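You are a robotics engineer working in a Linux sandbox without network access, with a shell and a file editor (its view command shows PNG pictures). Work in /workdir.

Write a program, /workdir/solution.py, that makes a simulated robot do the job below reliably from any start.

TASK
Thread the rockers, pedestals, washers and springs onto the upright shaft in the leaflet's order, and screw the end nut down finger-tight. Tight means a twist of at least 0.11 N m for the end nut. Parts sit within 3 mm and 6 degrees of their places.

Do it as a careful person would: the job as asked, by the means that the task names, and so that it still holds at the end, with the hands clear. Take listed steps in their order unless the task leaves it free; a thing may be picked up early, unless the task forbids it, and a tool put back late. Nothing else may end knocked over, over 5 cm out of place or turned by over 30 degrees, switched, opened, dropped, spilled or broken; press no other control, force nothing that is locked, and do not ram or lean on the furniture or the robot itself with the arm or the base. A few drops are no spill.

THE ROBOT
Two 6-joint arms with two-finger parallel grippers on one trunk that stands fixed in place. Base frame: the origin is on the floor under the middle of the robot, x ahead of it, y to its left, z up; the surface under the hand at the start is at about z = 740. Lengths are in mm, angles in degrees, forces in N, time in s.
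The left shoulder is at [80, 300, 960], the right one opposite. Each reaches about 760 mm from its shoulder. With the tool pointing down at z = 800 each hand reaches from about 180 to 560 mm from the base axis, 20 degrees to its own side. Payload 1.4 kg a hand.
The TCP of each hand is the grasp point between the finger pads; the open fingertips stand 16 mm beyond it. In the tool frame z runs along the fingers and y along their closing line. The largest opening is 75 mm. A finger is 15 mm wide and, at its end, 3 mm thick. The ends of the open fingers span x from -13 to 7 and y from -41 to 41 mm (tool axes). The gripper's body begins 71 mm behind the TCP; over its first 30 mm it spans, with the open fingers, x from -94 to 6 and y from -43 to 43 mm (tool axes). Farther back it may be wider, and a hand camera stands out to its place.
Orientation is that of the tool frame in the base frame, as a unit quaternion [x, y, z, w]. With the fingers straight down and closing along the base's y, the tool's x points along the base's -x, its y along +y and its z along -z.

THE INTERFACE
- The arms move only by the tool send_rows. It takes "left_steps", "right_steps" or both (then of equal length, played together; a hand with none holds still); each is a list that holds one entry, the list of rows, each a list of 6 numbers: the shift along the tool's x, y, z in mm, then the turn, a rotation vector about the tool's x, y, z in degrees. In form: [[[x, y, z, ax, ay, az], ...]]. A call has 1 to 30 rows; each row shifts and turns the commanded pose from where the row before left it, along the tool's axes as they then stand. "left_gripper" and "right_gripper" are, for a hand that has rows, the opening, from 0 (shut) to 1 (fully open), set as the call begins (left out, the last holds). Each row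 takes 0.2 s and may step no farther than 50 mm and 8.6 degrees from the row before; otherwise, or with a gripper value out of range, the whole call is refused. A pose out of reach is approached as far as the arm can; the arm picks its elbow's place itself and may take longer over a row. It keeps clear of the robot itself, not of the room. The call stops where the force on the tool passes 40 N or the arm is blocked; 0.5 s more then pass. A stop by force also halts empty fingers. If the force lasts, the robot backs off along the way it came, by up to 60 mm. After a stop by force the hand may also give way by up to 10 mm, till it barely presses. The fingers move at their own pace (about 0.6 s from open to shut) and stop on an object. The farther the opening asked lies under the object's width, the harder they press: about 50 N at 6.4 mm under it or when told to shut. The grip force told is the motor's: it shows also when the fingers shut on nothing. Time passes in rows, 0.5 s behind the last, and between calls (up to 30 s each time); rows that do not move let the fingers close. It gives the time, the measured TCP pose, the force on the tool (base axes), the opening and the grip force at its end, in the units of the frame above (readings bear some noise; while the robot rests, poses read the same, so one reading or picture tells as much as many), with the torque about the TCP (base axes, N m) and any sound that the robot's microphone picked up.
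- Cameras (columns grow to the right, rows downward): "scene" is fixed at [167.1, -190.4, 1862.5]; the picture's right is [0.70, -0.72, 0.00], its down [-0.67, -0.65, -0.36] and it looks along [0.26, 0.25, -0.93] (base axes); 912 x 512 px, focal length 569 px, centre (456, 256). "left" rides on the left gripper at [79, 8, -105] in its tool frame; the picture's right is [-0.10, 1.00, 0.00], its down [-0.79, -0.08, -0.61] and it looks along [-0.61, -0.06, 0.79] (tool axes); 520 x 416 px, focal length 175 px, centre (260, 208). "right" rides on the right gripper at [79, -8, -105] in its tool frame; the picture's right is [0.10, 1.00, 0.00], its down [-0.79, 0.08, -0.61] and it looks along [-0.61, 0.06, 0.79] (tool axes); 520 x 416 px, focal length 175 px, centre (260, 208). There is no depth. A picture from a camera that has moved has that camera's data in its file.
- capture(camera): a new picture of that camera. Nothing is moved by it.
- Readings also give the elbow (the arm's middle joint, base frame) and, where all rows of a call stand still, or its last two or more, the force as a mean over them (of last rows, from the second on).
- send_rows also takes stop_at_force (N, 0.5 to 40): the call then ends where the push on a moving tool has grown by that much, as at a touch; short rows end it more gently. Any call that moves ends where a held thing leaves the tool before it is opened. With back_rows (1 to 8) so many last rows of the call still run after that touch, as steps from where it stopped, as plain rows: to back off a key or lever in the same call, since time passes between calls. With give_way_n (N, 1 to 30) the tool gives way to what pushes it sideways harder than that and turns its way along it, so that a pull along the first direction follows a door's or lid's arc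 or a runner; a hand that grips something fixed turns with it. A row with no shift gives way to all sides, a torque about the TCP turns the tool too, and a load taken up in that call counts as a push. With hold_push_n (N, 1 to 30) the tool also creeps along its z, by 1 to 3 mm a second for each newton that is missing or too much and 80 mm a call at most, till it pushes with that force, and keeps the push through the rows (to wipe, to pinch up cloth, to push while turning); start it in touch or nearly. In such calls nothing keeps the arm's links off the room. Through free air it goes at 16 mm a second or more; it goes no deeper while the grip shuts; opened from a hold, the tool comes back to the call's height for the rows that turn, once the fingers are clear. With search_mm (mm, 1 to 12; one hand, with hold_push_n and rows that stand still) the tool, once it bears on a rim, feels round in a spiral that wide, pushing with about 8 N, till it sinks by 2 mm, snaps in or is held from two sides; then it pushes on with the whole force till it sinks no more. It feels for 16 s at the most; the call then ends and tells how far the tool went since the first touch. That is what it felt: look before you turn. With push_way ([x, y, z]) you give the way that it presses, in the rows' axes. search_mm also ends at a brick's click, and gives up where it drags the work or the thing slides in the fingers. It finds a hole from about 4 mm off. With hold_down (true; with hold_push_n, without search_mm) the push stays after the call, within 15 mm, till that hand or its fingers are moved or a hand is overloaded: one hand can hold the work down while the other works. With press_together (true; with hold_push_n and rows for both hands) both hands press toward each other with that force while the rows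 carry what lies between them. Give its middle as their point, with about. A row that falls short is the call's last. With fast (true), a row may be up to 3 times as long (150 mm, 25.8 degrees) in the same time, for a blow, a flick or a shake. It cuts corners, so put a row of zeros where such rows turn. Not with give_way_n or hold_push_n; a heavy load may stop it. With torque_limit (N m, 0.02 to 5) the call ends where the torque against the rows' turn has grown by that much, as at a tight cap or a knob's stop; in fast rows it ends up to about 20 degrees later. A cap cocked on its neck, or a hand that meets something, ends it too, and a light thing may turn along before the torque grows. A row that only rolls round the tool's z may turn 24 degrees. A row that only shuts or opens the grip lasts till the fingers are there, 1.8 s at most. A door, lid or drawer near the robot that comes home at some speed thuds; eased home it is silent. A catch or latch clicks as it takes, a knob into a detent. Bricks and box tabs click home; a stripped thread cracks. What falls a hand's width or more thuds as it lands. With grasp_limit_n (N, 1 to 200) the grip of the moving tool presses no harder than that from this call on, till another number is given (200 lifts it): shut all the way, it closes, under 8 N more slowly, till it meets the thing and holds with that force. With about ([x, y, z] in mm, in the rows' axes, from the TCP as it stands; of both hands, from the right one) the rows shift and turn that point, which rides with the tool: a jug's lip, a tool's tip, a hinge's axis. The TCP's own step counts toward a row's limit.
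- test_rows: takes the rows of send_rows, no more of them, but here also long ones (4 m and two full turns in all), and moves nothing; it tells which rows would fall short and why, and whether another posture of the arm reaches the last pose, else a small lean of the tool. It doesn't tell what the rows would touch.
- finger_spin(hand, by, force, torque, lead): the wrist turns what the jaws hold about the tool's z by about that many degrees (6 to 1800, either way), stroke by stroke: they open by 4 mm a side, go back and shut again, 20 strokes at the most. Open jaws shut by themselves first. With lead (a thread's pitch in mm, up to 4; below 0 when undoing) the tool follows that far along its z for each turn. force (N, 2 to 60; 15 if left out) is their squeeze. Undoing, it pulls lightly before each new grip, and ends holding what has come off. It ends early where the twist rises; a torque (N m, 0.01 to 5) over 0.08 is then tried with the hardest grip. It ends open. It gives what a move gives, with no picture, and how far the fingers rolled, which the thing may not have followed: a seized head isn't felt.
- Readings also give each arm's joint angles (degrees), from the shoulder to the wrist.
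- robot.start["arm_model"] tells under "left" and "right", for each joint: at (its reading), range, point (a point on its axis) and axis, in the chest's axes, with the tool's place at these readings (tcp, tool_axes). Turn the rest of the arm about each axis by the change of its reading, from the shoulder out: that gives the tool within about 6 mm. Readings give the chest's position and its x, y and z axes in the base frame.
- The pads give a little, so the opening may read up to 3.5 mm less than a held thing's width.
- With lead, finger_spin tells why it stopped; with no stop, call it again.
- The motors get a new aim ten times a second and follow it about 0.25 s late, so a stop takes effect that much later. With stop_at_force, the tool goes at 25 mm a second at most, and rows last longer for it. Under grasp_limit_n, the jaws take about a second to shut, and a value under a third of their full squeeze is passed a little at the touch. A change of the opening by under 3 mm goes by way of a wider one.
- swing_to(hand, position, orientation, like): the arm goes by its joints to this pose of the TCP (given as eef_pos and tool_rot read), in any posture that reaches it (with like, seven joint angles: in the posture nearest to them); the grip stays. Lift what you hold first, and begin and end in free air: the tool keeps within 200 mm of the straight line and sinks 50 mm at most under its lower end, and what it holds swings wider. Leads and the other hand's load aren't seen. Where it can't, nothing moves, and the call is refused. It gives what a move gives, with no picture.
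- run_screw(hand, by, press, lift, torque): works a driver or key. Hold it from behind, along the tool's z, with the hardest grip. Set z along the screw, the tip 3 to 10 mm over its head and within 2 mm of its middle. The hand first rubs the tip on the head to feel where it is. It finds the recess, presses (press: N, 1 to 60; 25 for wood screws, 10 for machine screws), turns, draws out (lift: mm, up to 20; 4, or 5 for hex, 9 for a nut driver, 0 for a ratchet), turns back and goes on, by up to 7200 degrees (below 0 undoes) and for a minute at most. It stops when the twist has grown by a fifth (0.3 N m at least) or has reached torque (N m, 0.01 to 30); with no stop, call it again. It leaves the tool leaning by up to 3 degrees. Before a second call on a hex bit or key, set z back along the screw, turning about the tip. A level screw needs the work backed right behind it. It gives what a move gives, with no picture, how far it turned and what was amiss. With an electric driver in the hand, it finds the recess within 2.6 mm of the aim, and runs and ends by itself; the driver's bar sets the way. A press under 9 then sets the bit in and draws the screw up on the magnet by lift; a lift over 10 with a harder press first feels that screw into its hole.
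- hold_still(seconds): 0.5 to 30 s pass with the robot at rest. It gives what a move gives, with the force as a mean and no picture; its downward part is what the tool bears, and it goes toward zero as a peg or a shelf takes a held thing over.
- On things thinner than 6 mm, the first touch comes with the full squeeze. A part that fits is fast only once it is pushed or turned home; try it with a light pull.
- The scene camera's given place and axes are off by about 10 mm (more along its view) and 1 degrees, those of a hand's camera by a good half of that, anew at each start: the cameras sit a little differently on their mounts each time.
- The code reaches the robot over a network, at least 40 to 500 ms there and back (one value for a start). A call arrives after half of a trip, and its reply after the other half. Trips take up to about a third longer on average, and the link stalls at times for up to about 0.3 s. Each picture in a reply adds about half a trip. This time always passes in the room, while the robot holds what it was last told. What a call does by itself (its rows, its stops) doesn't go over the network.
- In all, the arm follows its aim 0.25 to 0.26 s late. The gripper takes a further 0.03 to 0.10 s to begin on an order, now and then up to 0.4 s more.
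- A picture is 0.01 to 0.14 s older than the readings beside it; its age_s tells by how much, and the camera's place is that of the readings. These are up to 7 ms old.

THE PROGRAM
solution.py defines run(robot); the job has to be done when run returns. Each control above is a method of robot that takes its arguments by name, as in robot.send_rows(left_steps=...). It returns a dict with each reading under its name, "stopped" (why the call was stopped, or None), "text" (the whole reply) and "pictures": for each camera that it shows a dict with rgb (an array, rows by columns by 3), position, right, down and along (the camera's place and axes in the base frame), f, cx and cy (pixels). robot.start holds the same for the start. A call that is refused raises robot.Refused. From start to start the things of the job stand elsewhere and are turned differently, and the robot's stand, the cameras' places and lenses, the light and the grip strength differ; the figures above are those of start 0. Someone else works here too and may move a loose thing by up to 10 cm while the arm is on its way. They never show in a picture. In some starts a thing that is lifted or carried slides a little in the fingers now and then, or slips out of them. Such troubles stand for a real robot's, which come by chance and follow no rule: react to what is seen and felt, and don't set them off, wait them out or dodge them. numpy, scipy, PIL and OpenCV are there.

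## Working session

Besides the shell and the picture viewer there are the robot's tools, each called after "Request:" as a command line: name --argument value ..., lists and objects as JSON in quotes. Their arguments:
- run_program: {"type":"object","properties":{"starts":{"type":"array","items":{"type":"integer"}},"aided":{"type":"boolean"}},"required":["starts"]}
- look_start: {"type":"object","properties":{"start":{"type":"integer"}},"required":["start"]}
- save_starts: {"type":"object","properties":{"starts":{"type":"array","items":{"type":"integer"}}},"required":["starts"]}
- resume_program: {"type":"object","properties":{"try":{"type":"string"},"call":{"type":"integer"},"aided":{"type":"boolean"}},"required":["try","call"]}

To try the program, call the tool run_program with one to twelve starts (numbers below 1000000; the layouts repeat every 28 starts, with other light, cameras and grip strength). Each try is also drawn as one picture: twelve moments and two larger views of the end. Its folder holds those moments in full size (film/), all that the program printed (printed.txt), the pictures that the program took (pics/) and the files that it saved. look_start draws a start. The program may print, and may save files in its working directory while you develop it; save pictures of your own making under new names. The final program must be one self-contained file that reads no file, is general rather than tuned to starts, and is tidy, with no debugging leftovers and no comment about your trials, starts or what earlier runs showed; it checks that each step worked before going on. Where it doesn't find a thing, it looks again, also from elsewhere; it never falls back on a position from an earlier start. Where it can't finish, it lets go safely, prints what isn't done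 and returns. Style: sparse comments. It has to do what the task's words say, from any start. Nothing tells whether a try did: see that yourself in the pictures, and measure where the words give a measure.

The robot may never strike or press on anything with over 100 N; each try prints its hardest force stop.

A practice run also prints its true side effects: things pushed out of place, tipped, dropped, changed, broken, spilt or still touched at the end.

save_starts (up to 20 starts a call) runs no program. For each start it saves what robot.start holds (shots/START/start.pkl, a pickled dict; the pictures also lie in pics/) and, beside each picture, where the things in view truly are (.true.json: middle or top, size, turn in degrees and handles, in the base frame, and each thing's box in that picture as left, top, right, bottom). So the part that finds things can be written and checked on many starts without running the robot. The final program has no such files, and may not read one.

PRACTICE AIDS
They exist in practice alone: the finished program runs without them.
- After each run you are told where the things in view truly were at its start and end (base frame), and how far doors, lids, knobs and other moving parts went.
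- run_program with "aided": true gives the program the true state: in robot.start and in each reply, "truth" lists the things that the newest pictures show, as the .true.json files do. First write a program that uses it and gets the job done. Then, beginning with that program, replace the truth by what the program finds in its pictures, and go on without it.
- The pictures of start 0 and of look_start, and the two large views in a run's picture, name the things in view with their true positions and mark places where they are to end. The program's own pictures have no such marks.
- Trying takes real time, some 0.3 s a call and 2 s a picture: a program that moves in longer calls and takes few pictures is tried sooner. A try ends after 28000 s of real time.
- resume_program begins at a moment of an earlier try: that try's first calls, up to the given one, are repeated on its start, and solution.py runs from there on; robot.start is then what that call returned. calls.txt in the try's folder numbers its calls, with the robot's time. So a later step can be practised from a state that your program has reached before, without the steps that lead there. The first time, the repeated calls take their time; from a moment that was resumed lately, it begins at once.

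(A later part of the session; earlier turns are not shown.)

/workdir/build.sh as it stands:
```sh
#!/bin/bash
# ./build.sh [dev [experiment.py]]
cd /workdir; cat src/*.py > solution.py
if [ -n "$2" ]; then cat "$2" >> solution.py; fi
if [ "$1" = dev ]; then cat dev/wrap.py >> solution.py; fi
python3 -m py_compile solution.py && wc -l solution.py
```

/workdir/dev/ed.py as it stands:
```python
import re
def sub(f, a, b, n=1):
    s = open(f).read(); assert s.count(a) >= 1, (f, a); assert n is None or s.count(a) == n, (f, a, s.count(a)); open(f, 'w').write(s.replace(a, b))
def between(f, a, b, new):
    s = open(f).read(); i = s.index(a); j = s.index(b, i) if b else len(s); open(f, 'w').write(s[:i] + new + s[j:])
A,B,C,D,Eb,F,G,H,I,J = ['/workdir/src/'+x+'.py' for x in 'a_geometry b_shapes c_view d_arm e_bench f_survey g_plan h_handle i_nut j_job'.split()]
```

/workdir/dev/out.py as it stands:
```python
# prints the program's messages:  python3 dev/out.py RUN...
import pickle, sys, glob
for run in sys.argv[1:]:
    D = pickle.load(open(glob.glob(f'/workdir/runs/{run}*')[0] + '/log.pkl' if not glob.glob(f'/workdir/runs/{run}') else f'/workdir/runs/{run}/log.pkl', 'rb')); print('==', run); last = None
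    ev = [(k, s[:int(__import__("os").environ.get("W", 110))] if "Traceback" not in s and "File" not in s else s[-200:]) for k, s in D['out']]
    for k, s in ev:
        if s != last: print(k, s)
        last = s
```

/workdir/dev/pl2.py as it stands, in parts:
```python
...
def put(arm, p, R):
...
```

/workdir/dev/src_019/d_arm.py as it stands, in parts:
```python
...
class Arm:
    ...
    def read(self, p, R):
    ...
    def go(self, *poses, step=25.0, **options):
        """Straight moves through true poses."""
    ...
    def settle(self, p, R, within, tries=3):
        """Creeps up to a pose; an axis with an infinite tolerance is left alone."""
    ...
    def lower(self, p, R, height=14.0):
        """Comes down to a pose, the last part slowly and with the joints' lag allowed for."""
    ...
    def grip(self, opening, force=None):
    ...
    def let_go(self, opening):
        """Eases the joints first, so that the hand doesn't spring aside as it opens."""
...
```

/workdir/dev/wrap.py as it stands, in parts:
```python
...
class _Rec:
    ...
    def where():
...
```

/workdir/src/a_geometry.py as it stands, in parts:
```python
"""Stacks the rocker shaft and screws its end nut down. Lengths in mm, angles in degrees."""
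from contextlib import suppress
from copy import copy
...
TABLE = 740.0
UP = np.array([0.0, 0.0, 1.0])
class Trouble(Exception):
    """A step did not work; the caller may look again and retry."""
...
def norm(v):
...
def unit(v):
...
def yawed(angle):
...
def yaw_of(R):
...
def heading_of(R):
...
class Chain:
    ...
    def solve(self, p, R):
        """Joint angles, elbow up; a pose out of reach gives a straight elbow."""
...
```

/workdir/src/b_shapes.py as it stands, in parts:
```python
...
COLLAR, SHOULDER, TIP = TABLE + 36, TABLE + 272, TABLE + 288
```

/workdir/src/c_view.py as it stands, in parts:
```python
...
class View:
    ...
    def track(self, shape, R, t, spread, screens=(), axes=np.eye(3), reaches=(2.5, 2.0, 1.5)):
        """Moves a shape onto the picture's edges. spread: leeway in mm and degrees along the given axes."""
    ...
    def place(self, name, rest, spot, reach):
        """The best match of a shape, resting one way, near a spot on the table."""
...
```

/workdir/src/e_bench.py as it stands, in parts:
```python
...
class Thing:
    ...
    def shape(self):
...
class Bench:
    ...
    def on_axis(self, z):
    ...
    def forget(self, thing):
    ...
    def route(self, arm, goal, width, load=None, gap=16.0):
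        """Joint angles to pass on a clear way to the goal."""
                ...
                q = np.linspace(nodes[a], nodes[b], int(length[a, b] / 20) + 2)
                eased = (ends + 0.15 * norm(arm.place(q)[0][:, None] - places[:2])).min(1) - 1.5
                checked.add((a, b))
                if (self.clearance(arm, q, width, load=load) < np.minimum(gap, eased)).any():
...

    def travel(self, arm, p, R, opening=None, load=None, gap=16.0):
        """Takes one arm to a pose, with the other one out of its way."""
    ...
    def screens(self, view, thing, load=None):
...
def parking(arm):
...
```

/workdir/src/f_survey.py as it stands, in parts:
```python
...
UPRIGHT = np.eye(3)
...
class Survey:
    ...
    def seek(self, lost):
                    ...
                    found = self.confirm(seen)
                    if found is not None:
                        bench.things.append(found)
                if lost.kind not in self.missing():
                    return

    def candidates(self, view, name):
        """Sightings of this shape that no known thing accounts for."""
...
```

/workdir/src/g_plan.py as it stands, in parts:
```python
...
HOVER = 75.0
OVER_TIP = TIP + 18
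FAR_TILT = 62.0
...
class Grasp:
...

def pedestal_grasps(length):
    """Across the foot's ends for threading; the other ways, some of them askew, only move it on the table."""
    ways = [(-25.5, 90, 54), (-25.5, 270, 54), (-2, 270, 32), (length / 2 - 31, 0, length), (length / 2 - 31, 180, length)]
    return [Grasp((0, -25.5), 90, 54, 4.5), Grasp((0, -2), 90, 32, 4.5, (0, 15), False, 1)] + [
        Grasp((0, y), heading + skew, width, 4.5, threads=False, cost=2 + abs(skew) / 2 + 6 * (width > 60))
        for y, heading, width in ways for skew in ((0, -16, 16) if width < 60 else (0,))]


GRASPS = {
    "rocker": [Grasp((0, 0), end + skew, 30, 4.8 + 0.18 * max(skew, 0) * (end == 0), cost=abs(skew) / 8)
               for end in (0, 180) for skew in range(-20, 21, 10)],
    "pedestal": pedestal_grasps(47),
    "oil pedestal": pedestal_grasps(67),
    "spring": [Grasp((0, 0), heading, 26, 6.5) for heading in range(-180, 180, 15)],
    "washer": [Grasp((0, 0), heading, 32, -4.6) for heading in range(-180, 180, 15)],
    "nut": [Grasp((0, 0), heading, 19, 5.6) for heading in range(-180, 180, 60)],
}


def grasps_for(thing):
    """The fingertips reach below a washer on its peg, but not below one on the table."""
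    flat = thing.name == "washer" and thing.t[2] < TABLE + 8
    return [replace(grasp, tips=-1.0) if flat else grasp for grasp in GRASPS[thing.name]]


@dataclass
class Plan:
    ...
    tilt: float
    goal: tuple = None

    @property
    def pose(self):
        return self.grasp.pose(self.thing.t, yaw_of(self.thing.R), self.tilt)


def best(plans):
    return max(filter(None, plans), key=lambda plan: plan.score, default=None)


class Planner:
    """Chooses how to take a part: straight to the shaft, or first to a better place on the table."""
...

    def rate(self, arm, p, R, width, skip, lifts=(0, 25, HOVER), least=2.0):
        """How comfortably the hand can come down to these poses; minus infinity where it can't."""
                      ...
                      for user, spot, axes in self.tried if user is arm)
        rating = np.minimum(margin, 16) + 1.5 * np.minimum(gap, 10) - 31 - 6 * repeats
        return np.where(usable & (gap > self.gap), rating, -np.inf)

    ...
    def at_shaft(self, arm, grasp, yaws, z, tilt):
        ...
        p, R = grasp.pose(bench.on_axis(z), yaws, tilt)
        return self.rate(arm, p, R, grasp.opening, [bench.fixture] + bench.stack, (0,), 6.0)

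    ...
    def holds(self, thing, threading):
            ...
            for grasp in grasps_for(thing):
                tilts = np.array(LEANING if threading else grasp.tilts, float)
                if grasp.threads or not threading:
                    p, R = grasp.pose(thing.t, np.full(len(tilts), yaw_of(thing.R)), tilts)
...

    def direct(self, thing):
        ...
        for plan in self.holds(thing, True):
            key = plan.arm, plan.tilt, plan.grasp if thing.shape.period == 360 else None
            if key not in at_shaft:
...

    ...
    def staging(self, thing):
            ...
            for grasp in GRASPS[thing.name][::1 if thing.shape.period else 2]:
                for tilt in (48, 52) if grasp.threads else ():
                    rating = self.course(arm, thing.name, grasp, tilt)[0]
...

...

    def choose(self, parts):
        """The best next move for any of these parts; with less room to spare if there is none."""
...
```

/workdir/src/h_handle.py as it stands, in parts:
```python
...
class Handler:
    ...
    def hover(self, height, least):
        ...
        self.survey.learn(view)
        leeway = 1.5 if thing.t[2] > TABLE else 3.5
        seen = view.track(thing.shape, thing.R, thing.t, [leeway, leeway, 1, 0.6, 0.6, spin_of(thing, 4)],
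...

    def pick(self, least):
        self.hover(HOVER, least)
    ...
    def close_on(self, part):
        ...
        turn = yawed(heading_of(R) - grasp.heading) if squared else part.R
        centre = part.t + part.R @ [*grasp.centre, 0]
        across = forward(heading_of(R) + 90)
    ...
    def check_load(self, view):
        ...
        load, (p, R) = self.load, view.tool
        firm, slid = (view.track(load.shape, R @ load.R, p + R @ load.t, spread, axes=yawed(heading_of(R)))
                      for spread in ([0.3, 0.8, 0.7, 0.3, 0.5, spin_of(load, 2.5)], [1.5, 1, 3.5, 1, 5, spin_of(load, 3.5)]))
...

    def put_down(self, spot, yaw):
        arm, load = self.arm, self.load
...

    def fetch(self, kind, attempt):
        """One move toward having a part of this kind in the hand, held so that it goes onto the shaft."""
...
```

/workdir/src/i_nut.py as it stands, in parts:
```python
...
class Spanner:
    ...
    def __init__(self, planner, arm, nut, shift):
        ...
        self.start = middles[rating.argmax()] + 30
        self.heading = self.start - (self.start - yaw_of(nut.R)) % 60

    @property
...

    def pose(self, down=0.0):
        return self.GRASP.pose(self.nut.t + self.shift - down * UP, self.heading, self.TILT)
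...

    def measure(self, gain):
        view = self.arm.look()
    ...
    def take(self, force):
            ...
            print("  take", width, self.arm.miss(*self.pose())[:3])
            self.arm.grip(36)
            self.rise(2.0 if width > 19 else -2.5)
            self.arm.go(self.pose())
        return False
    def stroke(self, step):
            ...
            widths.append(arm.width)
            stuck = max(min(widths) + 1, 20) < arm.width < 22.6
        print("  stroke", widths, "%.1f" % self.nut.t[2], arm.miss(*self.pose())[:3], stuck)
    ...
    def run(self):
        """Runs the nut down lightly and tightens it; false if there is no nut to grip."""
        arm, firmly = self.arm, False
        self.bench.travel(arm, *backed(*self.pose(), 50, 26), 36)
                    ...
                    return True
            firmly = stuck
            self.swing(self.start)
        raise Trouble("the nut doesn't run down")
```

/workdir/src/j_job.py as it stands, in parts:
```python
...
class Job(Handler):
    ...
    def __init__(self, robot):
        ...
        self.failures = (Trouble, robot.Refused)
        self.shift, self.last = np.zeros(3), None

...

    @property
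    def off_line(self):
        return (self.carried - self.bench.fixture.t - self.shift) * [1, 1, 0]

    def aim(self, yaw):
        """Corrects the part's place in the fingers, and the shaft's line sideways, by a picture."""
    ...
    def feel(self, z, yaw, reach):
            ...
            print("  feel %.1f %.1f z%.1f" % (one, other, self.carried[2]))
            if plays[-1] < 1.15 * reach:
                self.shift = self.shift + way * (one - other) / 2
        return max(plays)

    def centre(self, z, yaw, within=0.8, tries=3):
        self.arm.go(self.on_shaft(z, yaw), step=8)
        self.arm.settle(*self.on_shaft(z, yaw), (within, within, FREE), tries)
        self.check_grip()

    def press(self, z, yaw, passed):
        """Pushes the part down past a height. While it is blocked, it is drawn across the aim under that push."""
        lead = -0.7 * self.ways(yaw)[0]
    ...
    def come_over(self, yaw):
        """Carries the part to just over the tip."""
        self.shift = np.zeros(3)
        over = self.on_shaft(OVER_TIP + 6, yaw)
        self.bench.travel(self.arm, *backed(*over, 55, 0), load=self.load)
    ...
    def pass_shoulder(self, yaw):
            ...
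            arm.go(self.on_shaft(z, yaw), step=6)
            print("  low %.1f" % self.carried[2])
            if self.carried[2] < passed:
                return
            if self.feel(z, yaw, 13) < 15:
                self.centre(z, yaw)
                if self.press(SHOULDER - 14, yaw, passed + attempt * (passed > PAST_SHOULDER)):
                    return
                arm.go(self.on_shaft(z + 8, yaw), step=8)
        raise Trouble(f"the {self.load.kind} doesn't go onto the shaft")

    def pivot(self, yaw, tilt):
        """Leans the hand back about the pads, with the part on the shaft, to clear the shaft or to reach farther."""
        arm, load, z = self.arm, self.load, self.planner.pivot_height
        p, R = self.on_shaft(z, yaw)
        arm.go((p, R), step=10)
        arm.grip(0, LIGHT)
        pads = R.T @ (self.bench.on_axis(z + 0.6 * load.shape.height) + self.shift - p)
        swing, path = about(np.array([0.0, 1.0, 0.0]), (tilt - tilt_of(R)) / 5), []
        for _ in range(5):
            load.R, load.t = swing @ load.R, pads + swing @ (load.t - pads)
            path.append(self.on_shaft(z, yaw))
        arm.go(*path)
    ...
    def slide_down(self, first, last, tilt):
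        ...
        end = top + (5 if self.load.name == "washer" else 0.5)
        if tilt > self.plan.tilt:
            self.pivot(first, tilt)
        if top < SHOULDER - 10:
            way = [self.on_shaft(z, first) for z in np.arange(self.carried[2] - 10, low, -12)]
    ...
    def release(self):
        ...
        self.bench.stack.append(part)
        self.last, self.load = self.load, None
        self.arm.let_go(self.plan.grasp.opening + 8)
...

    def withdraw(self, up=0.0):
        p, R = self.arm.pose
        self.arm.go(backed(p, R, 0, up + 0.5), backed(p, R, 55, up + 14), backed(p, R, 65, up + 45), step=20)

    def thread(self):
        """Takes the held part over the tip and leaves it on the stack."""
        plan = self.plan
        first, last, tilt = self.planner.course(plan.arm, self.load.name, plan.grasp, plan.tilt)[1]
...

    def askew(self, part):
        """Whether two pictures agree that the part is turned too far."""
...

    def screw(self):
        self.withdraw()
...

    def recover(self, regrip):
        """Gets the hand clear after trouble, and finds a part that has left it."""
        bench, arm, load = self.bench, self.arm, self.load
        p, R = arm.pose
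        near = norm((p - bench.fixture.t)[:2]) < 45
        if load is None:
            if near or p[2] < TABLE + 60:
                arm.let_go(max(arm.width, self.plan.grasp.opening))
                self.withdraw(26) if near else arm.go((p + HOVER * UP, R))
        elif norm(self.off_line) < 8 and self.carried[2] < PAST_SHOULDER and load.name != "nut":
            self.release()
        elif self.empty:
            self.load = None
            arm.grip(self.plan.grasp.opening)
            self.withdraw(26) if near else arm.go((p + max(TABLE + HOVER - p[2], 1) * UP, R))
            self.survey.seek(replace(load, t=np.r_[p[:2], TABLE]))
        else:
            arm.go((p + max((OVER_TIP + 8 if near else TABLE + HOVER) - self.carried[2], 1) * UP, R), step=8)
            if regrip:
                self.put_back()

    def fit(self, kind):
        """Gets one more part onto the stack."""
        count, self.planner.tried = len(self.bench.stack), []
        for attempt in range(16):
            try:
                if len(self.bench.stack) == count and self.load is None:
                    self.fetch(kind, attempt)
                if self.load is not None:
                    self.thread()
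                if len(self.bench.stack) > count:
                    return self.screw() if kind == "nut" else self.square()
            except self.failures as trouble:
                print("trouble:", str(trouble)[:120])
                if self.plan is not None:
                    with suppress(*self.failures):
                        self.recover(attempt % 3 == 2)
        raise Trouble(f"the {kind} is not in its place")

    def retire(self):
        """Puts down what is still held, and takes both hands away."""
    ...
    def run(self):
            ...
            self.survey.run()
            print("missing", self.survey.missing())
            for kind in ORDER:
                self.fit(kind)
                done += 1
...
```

```bash
cd /workdir; W=130 python3 dev/out.py 021_start17 | grep -v -E "feel|seen s" | awk '{printf "%s | ", $0} NR%3==0{print ""}' | cut -c1-330
```

```text
== 021_start17 | 49 missing [] | 49 restage inlet rocker [370.  186.3 740. ] left 180 0.0 -2 2.5 | 
64 direct inlet rocker [360.2 200.9 740. ] left 10 52.0 -2 2.5 | 77   low 1010.3 | 85   press 988.9 [-0.7 -0.1] | 
91   seat 1.4 | 92   inlet rocker s0.71 b0.83 [-0.1  0.2  0.7] [ 0.4  0.1 -1. ] -4.0 was -0.1 | 95   inlet rocker s0.72 b0.84 [-0.   0.6  1. ] [ 0.2  0.2 -0.2] -1.9 was -0.2 | 
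97   inlet rocker s0.75 b0.84 [ 0.  -0.1  1. ] [ 0.1  0.2 -0.3] -1.2 was -0.5 | 101   inlet rocker s0.63 b0.83 [-0.  -0.2  0.4] [0.3 0.1 0.2] -1.6 was -1.2 | 102 direct plain pedestal [ 593.2 -224.5  740. ] right 90 52.0 -3 2.5 | 
115   low 1013.0 | 123   press 1012.0 [ 0.5 -0.2] | 124   press 1012.6 [0.1 0.5] | 
125   press 1012.4 [0.1 0.5] | 126   press 1001.8 [-2.  -0.3] | 128   seat 2.9 | 
132   plain pedestal s0.68 b0.79 [0.1 0.9 0.9] [-0.   0.   0.8] 1.3 was -0.2 | 133 direct exhaust rocker [399.1   7.7 740. ] left 0 52.0 -2 2.5 | 148   low 1010.1 | 
156   press 991.1 [-0.5 -0.6] | 161   seat 1.2 | 162   exhaust rocker s0.88 b0.72 [-0.1 -0.2  0.6] [ 0.2  0.2 -0.6] -0.8 was -0.3 | 
166   exhaust rocker s0.80 b0.74 [-0.1  0.1  0.7] [0.  0.  0.3] -1.1 was -0.8 | 167 direct washer [ 495.6 -202.4  756. ] right 90 56.0 -8 2.5 | 182   low 1014.6 | 
189   press 1005.6 [-0.4 -0. ] | 194   seat 6.6 | 198   washer s0.94 b0.64 [-2.2  0.5  1.1] [-0.2  0.1  0.3] 65.0 was 65.0 | 
199 direct spring [404.9 286.4 740. ] left -60 52.0 -1 2.5 | 213   low 1014.5 | 220   press 993.8 [-0.  -0.3] | 
225   seat 2.7 | 229   spring s0.61 b0.69 [-0.5  0.3  1.2] [ 0.4 -0.1 -0.5] 75.1 was 75.1 | 230 direct washer [ 494.5 -255.   756. ] right 75 56.0 -8 2.5 | 
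246   low 1014.3 | 255   press 1010.3 [0.9 0.6] | 256   press 1009.7 [0.4 0.3] | 
257   press 1004.4 [-0.8 -0.5] | 262   seat 6.2 | 266   washer s0.96 b0.64 [-2.1  1.8  0.8] [-0.1  0.1  0.3] 80.0 was 80.0 | 
267 restage inlet rocker [569.5 237.4 740. ] left 180 15.0 -3 2.5 | 281 direct inlet rocker [559.6 279.7 740. ] left 10 52.0 -2 2.5 | 289   t=553.6 [] stopped in row 4 (left hand): the held thing left the tool; the commanded pose is now the measured one | 
289 trouble: the left arm stopped: stopped in row 4 (left hand): the held thing left the tool; the commanded pose is now the measured | 297 direct inlet rocker [553.6 278.5 740. ] left 10 52.0 -9 2.5 | 312   low 1008.9 | 
319   press 986.5 [-0.5 -0.3] | 324   seat 0.9 | 325   inlet rocker s0.62 b0.68 [0.2 0.1 0.8] [ 0.3  0.1 -0.6] -3.2 was -0.2 | 
327   inlet rocker s0.68 b0.67 [0.1 0.6 0.8] [-0.   0.1 -1.2] -1.3 was -0.5 | 331   inlet rocker s0.64 b0.68 [-0.2  0.   0.8] [-0.2  0.   0.6] -2.7 was -1.3 | 332 drag oil pedestal [693.5   7.6 740. ] right 40 50.0 26 2.5 | 
346 restage oil pedestal [641.5  -9.4 740. ] right 180 50.0 -11 2.5 | 364 direct oil pedestal [403.5   5.1 740. ] left 90 52.0 -1 2.5 | 378   low 1010.7 | 
384   press 993.0 [-0.5  0.2] | 386   seat 0.7 | 390   oil pedestal s0.74 b0.62 [0.8 0.4 0.6] [0.  0.3 0.4] 0.8 was -0.3 | 
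391 direct exhaust rocker [416.6 358.5 740. ] left 0 44.0 -5 2.5 | 403   low 1008.0 | 411   press 987.4 [-0.3 -0.1] | 
416   seat 2.1 | 417   exhaust rocker s0.84 b0.66 [0.4 0.7 0.7] [ 0.   0.1 -0.8] -1.0 was -0.3 | 421   exhaust rocker s0.80 b0.70 [0.9 0.5 1.2] [ 0.   0.  -0.2] -0.8 was -1.0 | 
422 direct washer [ 495.2 -149.9  756. ] right 60 56.0 -8 2.5 | 436   low 1012.9 | 445   press 1011.5 [1.  0.5] | 
446   press 1006.4 [-1.1  0.3] | 451   seat 6.0 | 455   washer s0.95 b0.61 [-0.6 -0.4  2. ] [-0.   0.1  0.1] 95.0 was 95.0 | 
456 direct spring [629.5 119.5 740. ] left -75 52.0 -1 2.5 | 469   low 1016.3 | 477   press 993.4 [-0.7 -0.2] | 
482   seat 2.7 | 486   spring s0.63 b0.69 [ 0.2 -0.1  1.7] [ 0.2 -0.2 -1.6] 89.8 was 89.8 | 487 direct washer [496.2 -45.9 756. ] right 60 56.0 -8 2.5 | 
501   low 1013.3 | 510   press 1010.4 [2.3 2.1] | 511   press 1010.4 [1.2 0.9] | 
512   press 1010.5 [ 0.4 -0.7] | 513   press 1004.7 [-1.4 -0.9] | 515   seat 6.5 | 
519   washer s0.89 b0.68 [-0.5  0.3  0.7] [ 0.2 -0.1  0.1] 94.9 was 94.9 | 520 drag inlet rocker [450.5 172.2 740. ] left -90 35.0 29 2.5 | 532 direct inlet rocker [396.8 182.1 740. ] left 0 40.0 -23 2.5 | 
545   low 1009.2 | 552   press 987.7 [-0.2  0.7] | 557   seat 0.7 | 
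558   inlet rocker s0.67 b0.71 [1.4 0.4 1.3] [ 0.   0.  -0.6] 0.2 was -0.1 | 562   inlet rocker s0.61 b0.75 [ 0.7 -0.1  0.5] [0.  0.  0.8] -0.6 was 0.2 | 563 restage plain pedestal [624.5 -77.8 740. ] right 270 40.0 -5 2.5 | 
579 direct plain pedestal [399.5 -78.  740. ] left 90 50.0 -1 2.5 | 592   low 1011.5 | 598   press 994.1 [-0.4  0.2] | 
600   seat 1.4 | 604   plain pedestal s0.73 b0.61 [0.1 1.1 1.4] [-0.1  0.   0. ] -0.2 was -0.0 | 605 restage exhaust rocker [432.8 480.9 740. ] left 180 0.0 -4 2.5 | 
618 direct exhaust rocker [438.  359.9 740. ] left 10 52.0 -2 2.5 | 632   low 1011.6 | 639   press 990.7 [-0.  -0.1] | 
641   seat 1.2 | 642   exhaust rocker s0.82 b0.65 [ 1.2 -0.   1.3] [ 0.1  0.2 -1.1] -0.6 was -0.0 | 646   exhaust rocker s0.73 b0.64 [0.6 0.7 1.1] [-0.1 -0.  -0.4] -1.4 was -0.6 | 
647 direct washer [495.5 -98.  756. ] left 0 52.0 -8 2.5 | 659   low 1018.7 | 665   press 1008.4 [ 1.5 -1. ] | 
665   seat 1.2 | 669   washer s0.95 b0.64 [ 0.6 -0.1  0.6] [-0.   0.1  0.4] 9.8 was 9.7 | 670 direct nut [ 375.2 -218.7  740. ] left -60 52.0 -1 2.5 | 
684   flange 5.6 z1021.4 | 691   press 1026.1 [1.8 2.2] | 692   press 1025.7 [1.6 1.7] | 
693   press 1025.7 [ 0.5 -1. ] | 694   press 1025.4 [ 0.1 -1.2] | 695   press 1025.3 [-0.4 -1. ] | 
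696   press 1024.9 [0.7 1.7] | 714   stroke [18.5, 18.5] 1019.7 [0.6 1.4 0.6] False | 719   stroke [18.9, 18.9, 18.9] 1019.5 [1.1 0.9 0.7] False | 
724   stroke [18.6, 18.6, 18.6] 1019.3 [1.1 0.7 0.6] False | 730   stroke [18.7, 18.7, 18.7] 1019.0 [ 1.5 -0.   1. ] False | 733   nut s0.53 1018.8 1020.0 | 
736   stroke [18.6, 18.7, 18.7] 1019.2 [2.1 0.4 1.7] False | 742   stroke [18.7, 18.7, 18.7] 1019.0 [1.7 0.7 0.8] False | 748   stroke [18.5, 18.6, 18.6] 1018.8 [ 1.7 -0.4  1.5] False | 
753   stroke [18.5, 18.5, 18.6] 1018.6 [ 0.8 -1.6  0.1] False | 758   stroke [18.5, 18.5, 18.5] 1018.3 [ 1.7 -0.6  0.8] False | 761   nut s0.58 1018.1 1018.8 | 
764   stroke [18.3, 18.3, 18.3] 1018.4 [ 0.9 -1.   0.9] False | 769   stroke [18.5, 18.5, 18.5] 1018.2 [ 1.9 -0.8  1.2] False | 774   stroke [18.7, 18.7, 18.7] 1017.9 [1.5 0.5 0.2] False | 
779   stroke [18.7, 18.7, 18.7] 1017.7 [ 1.8 -0.4  0.3] False | 784   stroke [18.7, 18.7, 18.7] 1017.5 [ 1.5 -1.2 -0. ] False | 787   nut s0.55 1017.3 1017.3 | 
790   stroke [18.6, 18.7, 18.7] 1017.3 [1.9 0.8 0.4] False | 795   stroke [18.7, 18.8, 18.8] 1017.1 [ 1.6 -0.1  0.5] False | 800   stroke [18.6, 18.6, 18.7] 1016.8 [ 1.7  0.5 -0.3] False | 
805   stroke [18.7, 18.7, 18.7] 1016.6 [ 1.6  0.9 -0.7] False | 810   stroke [18.9, 18.9, 18.9] 1016.4 [ 1.6 -0.3 -0.2] False | 813   nut s0.55 1016.2 1016.1 | 
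816   stroke [18.7, 18.8, 18.7] 1016.1 [ 0.9 -0.9  0.7] False | 821   stroke [18.8, 18.9, 18.9] 1015.9 [ 1.5 -0.1 -0.1] False | 826   stroke [18.6, 18.7, 18.7] 1015.7 [ 1.2 -0.  -0.1] False | 
836   stroke [19.0, 19.0, 19.0, 19.0, 19.0] 1015.5 [ 1.8 -1.   1.9] False | 844   stroke [18.7, 18.7, 18.7, 18.7, 18.7] 1015.3 [ 1.7 -1.1  1.1] False | 847   nut s0.56 1015.0 1014.9 | 
852   stroke [18.7, 18.7, 18.7, 18.7, 18.7] 1015.0 [ 1.6 -1.7  1. ] False | 859   stroke [18.9, 18.9, 18.9, 18.9, 18.9] 1014.8 [ 1.9 -0.6  0.9] False | 867   stroke [18.1, 18.1, 18.1, 18.1, 18.1] 1014.6 [ 1.4 -0.1 -1. ] False | 
874   stroke [18.7, 18.7, 18.7, 18.7, 18.7] 1014.3 [ 1.5  0.6 -0.2] False | 881   stroke [18.5, 18.5, 18.5, 18.5, 18.5] 1014.1 [ 1.5 -0.9  1.1] False | 884   nut s0.49 1013.9 1013.9 | 
889   stroke [18.4, 18.4, 18.4, 18.4, 18.4] 1013.9 [ 1.  -0.4  0.7] False | 896   stroke [18.5, 18.5, 18.5, 18.5, 18.5] 1013.7 [1.7 1.3 0.8] False | 903   stroke [18.6, 18.6, 18.6, 18.6, 18.6] 1013.5 [0.3 0.1 0.2] False | 
910   stroke [18.8, 18.8, 18.8, 18.8, 18.8] 1013.2 [ 1.1  0.9 -0.3] False | 917   stroke [18.6, 18.6, 18.6, 18.6, 18.6] 1013.0 [1.4 0.9 0.3] False | 920   nut s0.57 1012.8 1012.5 | 
925   stroke [18.4, 18.4, 18.4, 18.4, 18.4] 1012.7 [ 0.6  0.8 -0.1] False | 932   stroke [18.6, 18.6, 18.6, 18.6, 18.6] 1012.5 [ 1.  -0.1 -0. ] False | 939   stroke [18.9, 18.9, 18.9, 19.2, 20.1] 1012.3 [0.4 0.6 0.4] True | 
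952   stroke [19.7, 19.7, 19.9, 20.4, 20.7, 20.7, 20.5, 20.1, 19.3, 18.6, 18.7] 1012.0 [ 1.8 -0.8  0.5] False | 956   stroke [19.2, 20.4] 1012.0 [-3.4 -0.  -1.4] True | 959   nut s0.61 1012.0 1011.9 | 
965   t=1709.0 [] stopped in row 1 (left hand): the held thing left the tool; the commanded pose is now the measured one | 965 trouble: the left arm stopped: stopped in row 1 (left hand): the held thing left the tool; the commanded pose is now the measured | 979   stroke [20.8, 21.0, 20.3, 19.1] 1012.0 [1.5 2.2 0.1] False | 
984   stroke [19.1, 20.6] 1012.0 [ 1.2 -1.9  1.9] True | 991   stroke [18.5, 19.0, 19.8, 20.5] 1012.0 [ 0.4 -2.6  1.5] True | 993   nut s0.84 1012.0 1011.6 | 
```

```bash
cd /workdir; cp -r src dev/src_021; cat > /tmp/e1.py <<'EOF'
exec(open('/workdir/dev/ed.py').read())

# ---- planner
between(G, 'def pedestal_grasps(length):', 'def grasps_for(thing):', '''def pedestal_grasps(length):
    """Across the foot's ends for threading; the other ways, some of them askew, only move it on the table."""
    ways = [(-25.5, 90, 54), (-25.5, 270, 54), (-2, 270, 32), (length / 2 - 31, 0, length), (length / 2 - 31, 180, length)]
    return and_higher([Grasp((0, -25.5), 90, 54, 4.5)], 10) + [Grasp((0, -2), 90, 32, 4.5, (0, 15), False, 1)] + [
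        Grasp((0, y), heading + skew, width, 4.5, threads=False, cost=2 + abs(skew) / 2 + 6 * (width > 60))
        for y, heading, width in ways for skew in ((0, -16, 16) if width < 60 else (0,))]


def and_higher(grasps, tips):
    """A higher hold keeps the camera off the table with the hand leaning farther, and so reaches farther."""
    return grasps + [replace(grasp, tips=tips, tilts=LEANING[-1:], cost=grasp.cost + 3) for grasp in grasps]


GRASPS = {
    "rocker": and_higher([Grasp((0, 0), end + skew, 30, 4.8 + 0.18 * max(skew, 0) * (end == 0), cost=abs(skew) / 8)
                          for end in (0, 180) for skew in range(-20, 21, 10)], 9.5),
    "pedestal": pedestal_grasps(47),
    "oil pedestal": pedestal_grasps(67),
    "spring": and_higher([Grasp((0, 0), heading, 26, 6.5) for heading in range(-180, 180, 15)], 12),
    "washer": [Grasp((0, 0), heading, 32, -4.6) for heading in range(-180, 180, 15)],
    "nut": [Grasp((0, 0), heading, 19, 5.6) for heading in range(-180, 180, 60)],
}


''')
sub(G, 'OVER_TIP = TIP + 18', 'OVER_TIP = TIP + 22')
sub(G, '''    goal: tuple = None

    @property
    def pose(self):
        return self.grasp.pose(self.thing.t, yaw_of(self.thing.R), self.tilt)
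''', '''    goal: tuple = None
    rise: float = 0.0

    @property
    def spot(self):
        """Where the hand's camera sees the thing; that is a little higher or lower than it stands."""
        return self.thing.t + self.rise * UP

    @property
    def pose(self):
        return self.grasp.pose(self.spot, yaw_of(self.thing.R), self.tilt)
''')
sub(G, 'lifts=(0, 25, HOVER), least=2.0):', 'lifts=(0, 25, HOVER), least=2.0, plenty=16.0):')
sub(G, 'rating = np.minimum(margin, 16) + 1.5 * np.minimum(gap, 10) - 31 - 6 * repeats\n        return np.where(usable & (gap > self.gap), rating, -np.inf)',
       'rating = np.minimum(margin - plenty, 0) + 1.5 * np.minimum(gap - 10, 0) - 8 * repeats\n        return np.where(usable & (gap > self.gap) & (repeats < 2), rating, -np.inf)')
sub(G, 'grasp.opening, [bench.fixture] + bench.stack, (0,), 6.0)', 'grasp.opening, [bench.fixture] + bench.stack, (0,), 8 + self.gap, 20.0)')
sub(G, '''                tilts = np.array(LEANING if threading else grasp.tilts, float)
                if grasp.threads or not threading:''', '''                tilts = np.array([tilt for tilt in grasp.tilts if tilt in LEANING or not threading], float)
                if grasp.threads or not threading:''')
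sub(G, 'plan.grasp if thing.shape.period == 360 else None', 'plan.grasp if thing.shape.period == 360 else plan.grasp.tips')
sub(G, 'for tilt in (48, 52) if grasp.threads else ():', 'for tilt in [tilt for tilt in (48, 52, 56) if grasp.threads and tilt in grasp.tilts]:')
between(G, '    def choose(self, parts):', None, '''    def stranded(self):
        """The parts that no hand could take once the whole stack stands in the way."""
        later = copy(self.bench)
        later.things, later.stack = [later.fixture], []
        for kind in ORDER:
            later.stack.append(Thing(shape_name(kind), yawed(self.target_yaw), later.on_axis(later.top)))
        return [thing for thing in self.bench.things
                if thing.kind in ORDER and thing.name != "washer" and not Planner(later).holds(thing, False)]

    def choose(self, parts, threading=True):
        """The best next move for any of these parts; with less room to spare if there is none."""
        for gap in (2.5, -0.5, -3.5):
            self.gap = gap
            plan = best(map(self.direct, parts)) if threading else None
            if plan is None or (plan.score < -20 and not self.tried and plan.thing.name != "washer"):
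                plan = best(map(self.restage, parts)) or plan or best(map(self.drag, parts))
            if plan is not None:
                self.tried.append((plan.arm, *plan.pose))
                return plan
        return None
''')

# ---- routes
sub(Eb, '''                eased = (ends + 0.15 * norm(arm.place(q)[0][:, None] - places[:2])).min(1) - 1.5
''', '''                slope, dip = (0.15, 1.5) if gap > 5 else (0.05, 3.5)
                eased = (ends + slope * norm(arm.place(q)[0][:, None] - places[:2])).min(1) - dip
''')

# ---- seek tells whether it found the part
sub(F, '''                    if found is not None:
                        bench.things.append(found)
                if lost.kind not in self.missing():
                    return
''', '''                    if found is not None:
                        bench.things.append(found)
                        if found.kind == lost.kind:
                            return True
        return False
''')

# ---- hover, load
between(H, '        leeway = 1.5 if thing.t[2] > TABLE', '    def pick(self, least):', '''        leeway = [1.8] * 3 if thing.t[2] > TABLE else [3, 3, 3] if thing.sightings else [3.5, 3.5, 1.7]
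        seen = view.track(thing.shape, thing.R, thing.t, leeway + [0.6, 0.6, spin_of(thing, 4)], bench.screens(view, thing))
        bench.forget(thing)
        if seen.support < least:
            self.survey.seek(thing)
            raise Trouble(f"the {thing.kind} is not where it was")
        # One low picture tells the distance less well than all the earlier ones.
        ray = unit(seen.t - view.eye)
        spot = seen.t - ray * np.clip((seen.t - thing.t) @ ray, -5, 5) * (0.7 if thing.sightings else 0.4)
        self.plan.thing = Thing(thing.name, yawed(yaw_of(seen.R)), np.r_[spot[:2], thing.t[2]], kind=thing.kind)
        self.plan.rise = np.clip(spot[2] - thing.t[2], -3.5, 3.5)
        bench.things.append(self.plan.thing)
        print("  hover s%.2f" % seen.support, spot - thing.t)

''')
sub(H, 'centre = part.t + part.R @ [*grasp.centre, 0]', 'centre = self.plan.spot + part.R @ [*grasp.centre, 0]')
between(H, '        firm, slid = (view.track', '    def put_down(', '''        leeways = [[0.3, 0.8, 0.7, 0.3, 0.5, spin_of(load, 2.5)], [1.5, 1, 3.5, 0.5, 0.5, spin_of(load, 3.5)]]
        if load.name == "rocker":
            leeways.append([1.5, 1, 3.5, 1, 5, 3.5])
        tries = [view.track(load.shape, R @ load.R, p + R @ load.t, leeway, axes=yawed(heading_of(R))) for leeway in leeways]
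        seen = tries[np.argmax([seen.support - 0.1 * looser for looser, seen in enumerate(tries)])]
        print("  load", np.array([100 * seen.support for seen in tries]))
        if seen.support > 0.45:
            load.R, load.t = R.T @ seen.R, R.T @ (seen.t - p)

''')
between(H, '    def fetch(self, kind, attempt):', None, '''    def handle(self, parts, attempt, threading=True):
        """One move toward having one of these parts in the hand, held so that it goes onto the shaft."""
        plan, least = self.planner.choose(parts, threading), 0.42 if attempt < 4 else 0.25
        if plan is None:
            self.planner.tried = []
            self.bench.forget(parts[0])
            self.survey.seek(parts[0])
            raise Trouble(f"the {parts[0].kind} can't be reached")
        print("drag" if isinstance(plan.grasp, Hook) else "direct" if plan.goal is None else "restage", plan.thing.kind, plan.thing.t, plan.arm.name, plan.grasp.heading, plan.tilt, "%.0f" % plan.score, self.planner.gap)
        self.plan = plan
        if isinstance(plan.grasp, Hook):
            self.drag(least)
        else:
            self.pick(least)
            if plan.goal is not None:
                self.put_down(*plan.goal)

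    def fetch(self, kind, attempt):
        parts = [thing for thing in self.bench.things if thing.kind == kind]
        if parts:
            self.handle(parts, attempt)
        elif not self.survey.seek(Thing(shape_name(kind), UPRIGHT, self.bench.on_axis(TABLE), kind=kind)):
            raise Trouble(f"no {kind} is to be seen")
''')

# ---- nut
sub(I, '''        self.heading = self.start - (self.start - yaw_of(nut.R)) % 60
''', '''        self.heading = self.first_flats

    @property
    def first_flats(self):
        """The heading that lays the pads on two flats with the most of a stroke ahead."""
        return self.start + 12 - (self.start + 12 - yaw_of(self.nut.R)) % 60
''')
between(I, '    def pose(self, down=0.0):', '    def measure(', '''    def pose(self, down=0.0, ahead=0.0):
        return self.GRASP.pose(self.nut.t + self.shift - down * UP, self.heading + ahead, self.TILT)

    def swing(self, heading, down=0.0):
        turn = heading - self.heading
        self.arm.go(*(self.pose(down, ahead) for ahead in np.linspace(0, turn, int(abs(turn) / 8) + 2)[1:]))
        self.heading = heading

''')
sub(I, 'stuck = max(min(widths) + 1, 20) < arm.width < 22.6', 'stuck = max(min(widths) + 0.8, 19.9) < arm.width < 22.6')
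sub(I, '''        arm.grip(36)
        self.nut.R = yawed(self.heading)
''', '''        self.nut.R = yawed(heading_of(arm.pose[1]) + 10 if stuck else self.heading)
        arm.grip(36)
''')
sub(I, 'arm, firmly = self.arm, False', 'arm, firmly = self.arm, 0')
sub(I, '''            firmly = stuck
            self.swing(self.start)''', '''            firmly = 3 if stuck else max(firmly - 1, 0)
            self.swing(self.first_flats)''')

# ---- job
sub(J, 'self.shift, self.last = np.zeros(3), None', 'self.shift = np.zeros(3)')
sub(J, '''            if plays[-1] < 1.15 * reach:
                self.shift = self.shift + way * (one - other) / 2
''', '''            if abs(one - other) > 13:
                return FREE
            if plays[-1] < 1.15 * reach:
                self.shift = self.shift + way * (one - other) / 2
''')
sub(J, '''        self.arm.settle(*self.on_shaft(z, yaw), (within, within, FREE), tries)
        self.check_grip()
''', '''        self.arm.settle(*self.on_shaft(z, yaw), (within, within, FREE), tries)
        self.check_grip()
        if norm(self.off_line) > 5 or norm(self.shift) > 10:
            raise Trouble(f"the {self.load.kind} doesn't keep to the shaft's line")
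''')
sub(J, 'over = self.on_shaft(OVER_TIP + 6, yaw)', 'over = self.on_shaft(OVER_TIP + 2, yaw)')
between(J, '            print("  low %.1f"', '    def pivot(', '''            print("  low %.1f" % self.carried[2])
            if self.feel(z, yaw, 13) < 15:
                self.centre(z, yaw)
                if self.press(SHOULDER - 14, yaw, passed + attempt * (passed > PAST_SHOULDER)):
                    return
                arm.go(self.on_shaft(z + 8, yaw), step=8)
        raise Trouble(f"the {self.load.kind} doesn't go onto the shaft")

    def engage(self, yaw):
        """Takes the whole bore onto the shaft. Where it binds, a light grip and a shake let it straighten."""
        z = max(SHOULDER - self.load.shape.height - 16, self.planner.turning_height)
        for _ in range(3):
            self.arm.go(self.on_shaft(z, yaw), step=8)
            print("  engage %.1f" % (self.carried[2] - z))
            if self.carried[2] < z + 11:
                return
            self.arm.grip(0, LIGHT)
            self.feel(self.carried[2] - 8, yaw, 8)
        raise Trouble(f"the {self.load.kind} binds on the shaft")

''')
sub(J, 'self.bench.on_axis(z + 0.6 * load.shape.height)', 'self.bench.on_axis(z + (max(tips, 0) + min(load.shape.height, tips + 16)) / 2)')
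sub(J, 'arm, load, z = self.arm, self.load, self.planner.pivot_height', 'arm, load, z, tips = self.arm, self.load, self.planner.pivot_height, self.plan.grasp.tips')
sub(J, '''        if tilt > self.plan.tilt:
            self.pivot(first, tilt)
''', '''        if self.load.name != "washer":
            self.engage(first)
        if tilt > self.plan.tilt:
            self.pivot(first, tilt)
''')
sub(J, 'self.last, self.load = self.load, None', 'self.load = None')
between(J, '    def withdraw(self, up=0.0):', '    def thread(self):', '''    def withdraw(self, up=0.0):
        """Backs the hand away, if it is at the shaft."""
        p, R = self.arm.pose
        if norm((p - self.bench.fixture.t)[:2]) < 60:
            self.arm.go(backed(p, R, 0, up + 0.5), backed(p, R, 55, up + 14), backed(p, R, 65, up + 45), step=20)

''')
between(J, '    def askew(self, part):', '    def screw(self):', '''    def grasp_on(self, part):
        """The pose for taking a part of the stack as it was held."""
        grasp = self.plan.grasp
        return grasp.pose(part.t + self.shift, yaw_of(part.R), grasp.clearing_tilt(part.t[2], self.plan.tilt))

    def examine(self, part):
        """The sightings of the top part in two pictures, or in one if that shows it in its place."""
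        arm, (p, R) = self.arm, self.grasp_on(part)
        if norm(arm.pose[0] - p) > 50:
            self.withdraw()
            self.bench.travel(arm, *backed(p, R, 55, 40), self.plan.grasp.opening + 8)
            arm.go(backed(p, R, 0, 26))
        sightings = []
        for back in (0, 25):
            if back:
                arm.go(backed(p, R, back, 40))
            seen = self.sight(part, np.arange(-35, 36, 7))
            if seen.support > 0.45:
                sightings.append(seen)
                if not self.askew(seen):
                    break
        return sightings

    def askew(self, part):
        return part.shape.period and abs(self.skew(part)) > 4.5

    def retake(self, part):
        arm, (p, R) = self.arm, self.grasp_on(part)
        arm.go((p + 26 * UP, R), step=12)
        arm.lower(p, R)
        arm.settle(p, R, (1.3, 1.3, 1.5))
        arm.grip(0, SNUG if part.name == "rocker" else FIRM)
        self.load = replace(self.bench.stack.pop(), R=R.T @ part.R, t=R.T @ (part.t + self.shift - p))
        self.check_grip()

    def square(self):
        """Checks the top part, and takes it again if it doesn't point as in the leaflet."""
        stack = self.bench.stack
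        for _ in range(3):
            part, sightings = stack[-1], self.examine(stack[-1])
            if len(sightings) < 2 or not self.askew(sightings[1]) or abs(np.diff([*map(self.skew, sightings)])) > 4:
                break
            part.R = yawed(yaw_of(sightings[1].R))
            self.retake(part)
            self.align()
            self.release()
        self.withdraw()
        if not sightings and self.survey.seek(replace(part, t=self.bench.on_axis(TABLE))):
            raise Trouble(f"the {stack.pop().kind} has fallen beside the shaft")

''')
between(J, '    def recover(self, regrip):', '    def retire(self):', '''    def recover(self, regrip):
        """Gets the hand clear after trouble, and finds a part that has left it."""
        bench, arm, load = self.bench, self.arm, self.load
        p, R = arm.pose
        near = norm((p - bench.fixture.t)[:2]) < 45
        if load is None:
            if near or p[2] < TABLE + 60:
                arm.let_go(max(arm.width, self.plan.grasp.opening))
                self.withdraw(26) if near else arm.go((p + HOVER * UP, R))
        elif self.threaded:
            self.release()
        elif self.empty:
            self.load = None
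            arm.grip(self.plan.grasp.opening)
            self.withdraw(26) if near else arm.go((p + max(TABLE + HOVER - p[2], 1) * UP, R))
            if not self.survey.seek(replace(load, t=np.r_[p[:2], TABLE])) and near and load.name != "nut":
                bench.stack.append(replace(load, R=yawed(yaw_of(R @ load.R)), t=bench.on_axis(bench.top)))
        else:
            arm.go((p + max((OVER_TIP + 4 if near else TABLE + HOVER) - self.carried[2], 1) * UP, R), step=8)
            if regrip:
                self.put_back()

    @contextmanager
    def guard(self, attempt):
        """Lets a step fail, and makes ready for the next attempt."""
        try:
            yield
        except self.failures as trouble:
            print("trouble:", str(trouble)[:120])
            if self.plan is not None:
                with suppress(*self.failures):
                    self.recover(attempt % 3 == 2)

    def gather(self):
        """Brings nearer, while the shaft is still bare, what the stack would put out of reach."""
        for attempt in range(10):
            parts = self.planner.stranded()
            with self.guard(attempt):
                if self.load is not None:
                    self.put_back()
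                elif parts:
                    self.handle(parts, attempt, threading=False)
                else:
                    return

    def fit(self, kind):
        """Gets one more part onto the stack."""
        count, self.planner.tried = len(self.bench.stack), []
        for attempt in range(16):
            with self.guard(attempt):
                if len(self.bench.stack) == count and self.load is None:
                    self.fetch(kind, attempt)
                if self.load is not None:
                    self.thread()
                if len(self.bench.stack) > count:
                    return self.screw() if kind == "nut" else self.square()
        raise Trouble(f"the {kind} is not in its place")

''')
sub(J, '''    def aim(self, yaw):''', '''    @property
    def threaded(self):
        return self.load.name != "nut" and norm(self.off_line) < 8 and self.carried[2] < PAST_SHOULDER

    def aim(self, yaw):''')
sub(J, '''            print("missing", self.survey.missing())
''', '''            print("missing", self.survey.missing())
            self.gather()
''')
sub(A, 'from contextlib import suppress', 'from contextlib import contextmanager, suppress')
EOF
python3 /tmp/e1.py && ./build.sh dev; cat dev/pl2.py
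```

```text
2159 solution.py
# offline planner on real survey states:  python3 dev/pl2.py RUN...
exec(open('/workdir/dev/lib.py').read())
def put(arm, p, R):
    q = arm.solve(p, R); q = q - arm.drift(q); arm.read(*arm.chain.pose(q)); arm.waist = arm.motors[0]
for run in sys.argv[1:]:
    run = os.path.basename(run); D = traced(run); end = min([k for k, s in D['out'] if s.startswith('missing')]); k = min(i for i in D['views'] if i > end)
    D, bench = state(run, k); bench.things = [x for x in bench.things if bench.within_reach(x.t)]; pl = Planner(bench); out = []; t0 = time.time()
    for kind in ORDER:
        word = ''; pl.tried = []; th = None
        for k in range(7):
            cands = [x for x in bench.things if x.kind == kind]
            if not cands: word += '?'; break
            p = pl.choose(cands)
            if p is None: word += 'FAIL%s' % cands[0].t[:2].round(); th = cands[0]; break
            th = p.thing; a = p.arm; put(a, *parking(a)); mark = '!' * int((2.5 - pl.gap) / 3)
            try: bench.route(a, a.solve(*backed(*p.pose, 0, 45 if isinstance(p.grasp, Hook) else HOVER)), 75)
            except Trouble: word += 'NOWAY '; continue
            if isinstance(p.grasp, Hook): th.t = th.t + p.goal; word += 'd%.0f%s>' % (-p.score, mark)
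            elif p.goal: th.t, th.R = p.goal[0], yawed(p.goal[1]); word += '%s%.0f%s>' % (a.name[0], -p.score, mark)
            else:
                word += '%s%.0f%s' % (a.name[0].upper(), -p.score, mark); c = pl.course(a, th.name, p.grasp, p.tilt)
                if c[1][2] > 60: word += '^'
                break
        else: word += 'LOOP'
        out.append(word)
        if th: bench.things.remove(th)
        bench.stack.append(Thing(shape_name(kind), yawed(-90), np.r_[bench.fixture.t[:2], bench.top]))
    print(run[4:], int(bench.fixture.t[0]), ' '.join(out), 't%.0f' % (time.time() - t0), flush=True)
```

```bash
cd /workdir; export OMP_NUM_THREADS=1; python3 - <<'EOF'
exec(open('/workdir/dev/ed.py').read())
sub('/workdir/dev/pl2.py', "    for kind in ORDER:\n        word = ''; pl.tried = []; th = None\n", """    for k in range(10):
        ps = pl.stranded()
        if not ps: break
        p = pl.choose(ps, False)
        if p is None: out.append('GFAIL'); break
        a = p.arm; put(a, *parking(a)); th = p.thing
        try: bench.route(a, a.solve(*backed(*p.pose, 0, 45 if isinstance(p.grasp, Hook) else HOVER)), 75)
        except Trouble: out.append('GNOWAY'); continue
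        out.append('[%s %s %.0f%s]' % (th.name, th.t[:2].round(), p.score, '!' * int((2.5 - pl.gap) / 3)))
        if isinstance(p.grasp, Hook): th.t = th.t + p.goal
        else: th.t, th.R = p.goal[0], yawed(p.goal[1])
    for kind in ORDER:
        word = ''; pl.tried = []; th = None
""")
sub('/workdir/dev/pl2.py', "if c[1][2] > 60: word += '^'", "word += '^' * int(c[1][2] > 60) + 'h' * int(p.grasp.tips > 9)")
EOF
ls -d runs/020* runs/021*; (python3 dev/pl2.py runs/021_start3 runs/021_start17 runs/021_start21 $(ls -d runs/020* | head -4) > /tmp/p1.txt 2>&1 &  python3 dev/pl2.py $(ls -d runs/020* | tail -8) > /tmp/p2.txt 2>&1; wait); cat /tmp/p1.txt /tmp/p2.txt
```

```text
runs/020_start10
runs/020_start12
runs/020_start13
runs/020_start16
runs/020_start20
runs/020_start21
runs/020_start22
runs/020_start23
runs/020_start24
runs/020_start4
runs/020_start6
runs/020_start8
runs/021_start17
runs/021_start21
runs/021_start3
start3 570 [rocker [715. 150.] 25] [rocker [665. 200.] 29] [nut [707. -20.] 21] L4^ R2 L4^ R8^ L1^ R8^ L5^ d-26>r12>L1 L4^ R8 R8h R8 l5>L5 l3>L1 l10>L8^ R8 d-26>r2>L1 t27
start17 519 [oil pedestal [693.   8.] -35] [rocker [450. 172.] 29] L16^ R3 L2^ R8^ L1^ R8^ l2>L3^ L1 L6^ R8 L9 R8 l3>L2 r5>L1 l4>L3 L8 L1 t29
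start21 469 [pedestal [654. -50.] 29] l3>L3^ r1>R1 L2^ R8^ R1^ R8^ l1>R2^ R1 L2^ R8 R1 R8 l2>R1 r11>R2 l2>R2 R8 R1 t31
start10 470 L4^ R1 R4^ L8^ L1^ R8^ L5^ r9>R2 l2>L2^ R8 L1 R8 L6 r3>R1 r6>L1 R8 R2 t19
start12 470 L9^ R2 L3^ R8^ L1^ R8^ L3^ r13>R4 L3^ L8 L1 R8 L19 r4>R1 L1 R8 R1 t15
start13 520 [rocker [650. 371.] 29] L2^ L1 L11^ R8^ R8^h R8^ L2^ R3 l2>L2^ R8 r1>L1 R8 l3>L2 r4>L2 l3>L3 R8 L1 t27
start16 520 [rocker [500. -27.] 18] l3>L3^ r4>R2 L4^ L8^ L1^ R8^ r2>L2^ L1 l2>L2^ R8 L1 R8 R5 r5>L1 l5>L3 R8 L1 t35
start20 520 L8^ R2 L2^ L8^ L1^ R8^ l4>L2^ l0>L1 R3^ R8 R1 L8 d-25>r7>L3 R17 l5>L3 R8 R1 t19
start21 469 [pedestal [654. -50.] 29] l3>L3^ r1>R1 L2^ R8^ R1^ R8^ l1>R2^ R1 L2^ R8 R1 R8 l2>R1 r12>R2 l2>R2 R8 R1 t30
start22 469 L3^ R11 L4^ R8^ R1^ R8^ r1>L1^ L6 l1>L1^ R8 R1 R8 l1>L3 l0>L1 l2>L2 R8 R3 t25
start23 470 L2^ r2>L1 L7^ L8^ L1^ R8^ R1^ r5>L1 l1>R2^ R8 R1 R8 L1 r2>R1 l2>L1 R8 R1 t18
start24 520 [rocker [610.   3.] 27] R9^ r0>R1 L10^ R8^ R1^ R8^ L10^ R2 l2>R2^ R8 R1 R8 L14 r5>R1 l3>R2 R8 R1 t25
start4 520 L5^ r2>L1 L5^ R8^ R1^ R8^ L6^ r1>R1 L18^ R8 R1 R8 L7 l13>L1 l4>L3 R8 L1 t15
start6 519 L2^ L1 L4^ R8^ L1^ R8^ L17^ l2>L1 L2^ R8 L1 R8 l9>L5^ l12>L1 l3>L2 R8 L10 t17
start8 470 L3^ r0>R1 L3^ R8^ L1^ R8^ R1^ r10>R2 L1^ R8 L1 R8 l1>R1 r5>L1 L1 R8 R1 t17
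```

```bash
cd /workdir; export OMP_NUM_THREADS=1; python3 - <<'EOF'
exec(open('/workdir/dev/ed.py').read())
sub(G, "later.things, later.stack = [later.fixture], []", "later.things, later.stack = [thing for thing in later.things if thing.kind not in ORDER], []")
sub(G, """                plan = best(map(self.restage, parts)) or plan or best(map(self.drag, parts))
""", """                plan = best(map(self.restage, parts)) or plan
            if plan is None or (plan.score < -28 and not self.tried and plan.thing.name != "washer"):
                plan = best(map(self.drag, parts)) or plan
""")
EOF
./build.sh dev; python3 dev/pl2.py runs/021_start3 runs/021_start17
```

```text
2161 solution.py
start3 570 [rocker [715. 150.] 25] [rocker [665. 200.] 29] [nut [707. -20.] 21] [nut [672. -80.] -9] L4^ R2 L4^ R8^ L1^ R8^ L5^ d-26>r12>L2 L4^ R8 R8h R8 l5>L5 l3>L1 l10>L8^ R8 L1 t30
start17 519 [rocker [450. 172.] 29] [oil pedestal [693.   8.] -35] L16^ R3 L2^ R8^ L1^ R8^ l2>L3^ L1 L6^ R8 L9 R8 l3>L2 r5>L1 l4>L3 L8 L1 t33
```

```bash
cd /workdir; python3 - <<'EOF'
exec(open('/workdir/dev/ed.py').read())
sub(G, "(plan.score < -28 and not self.tried and", "(plan.score < -28 and len(self.tried) < 3 and")
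EOF
./build.sh dev
```

```text
2161 solution.py
```

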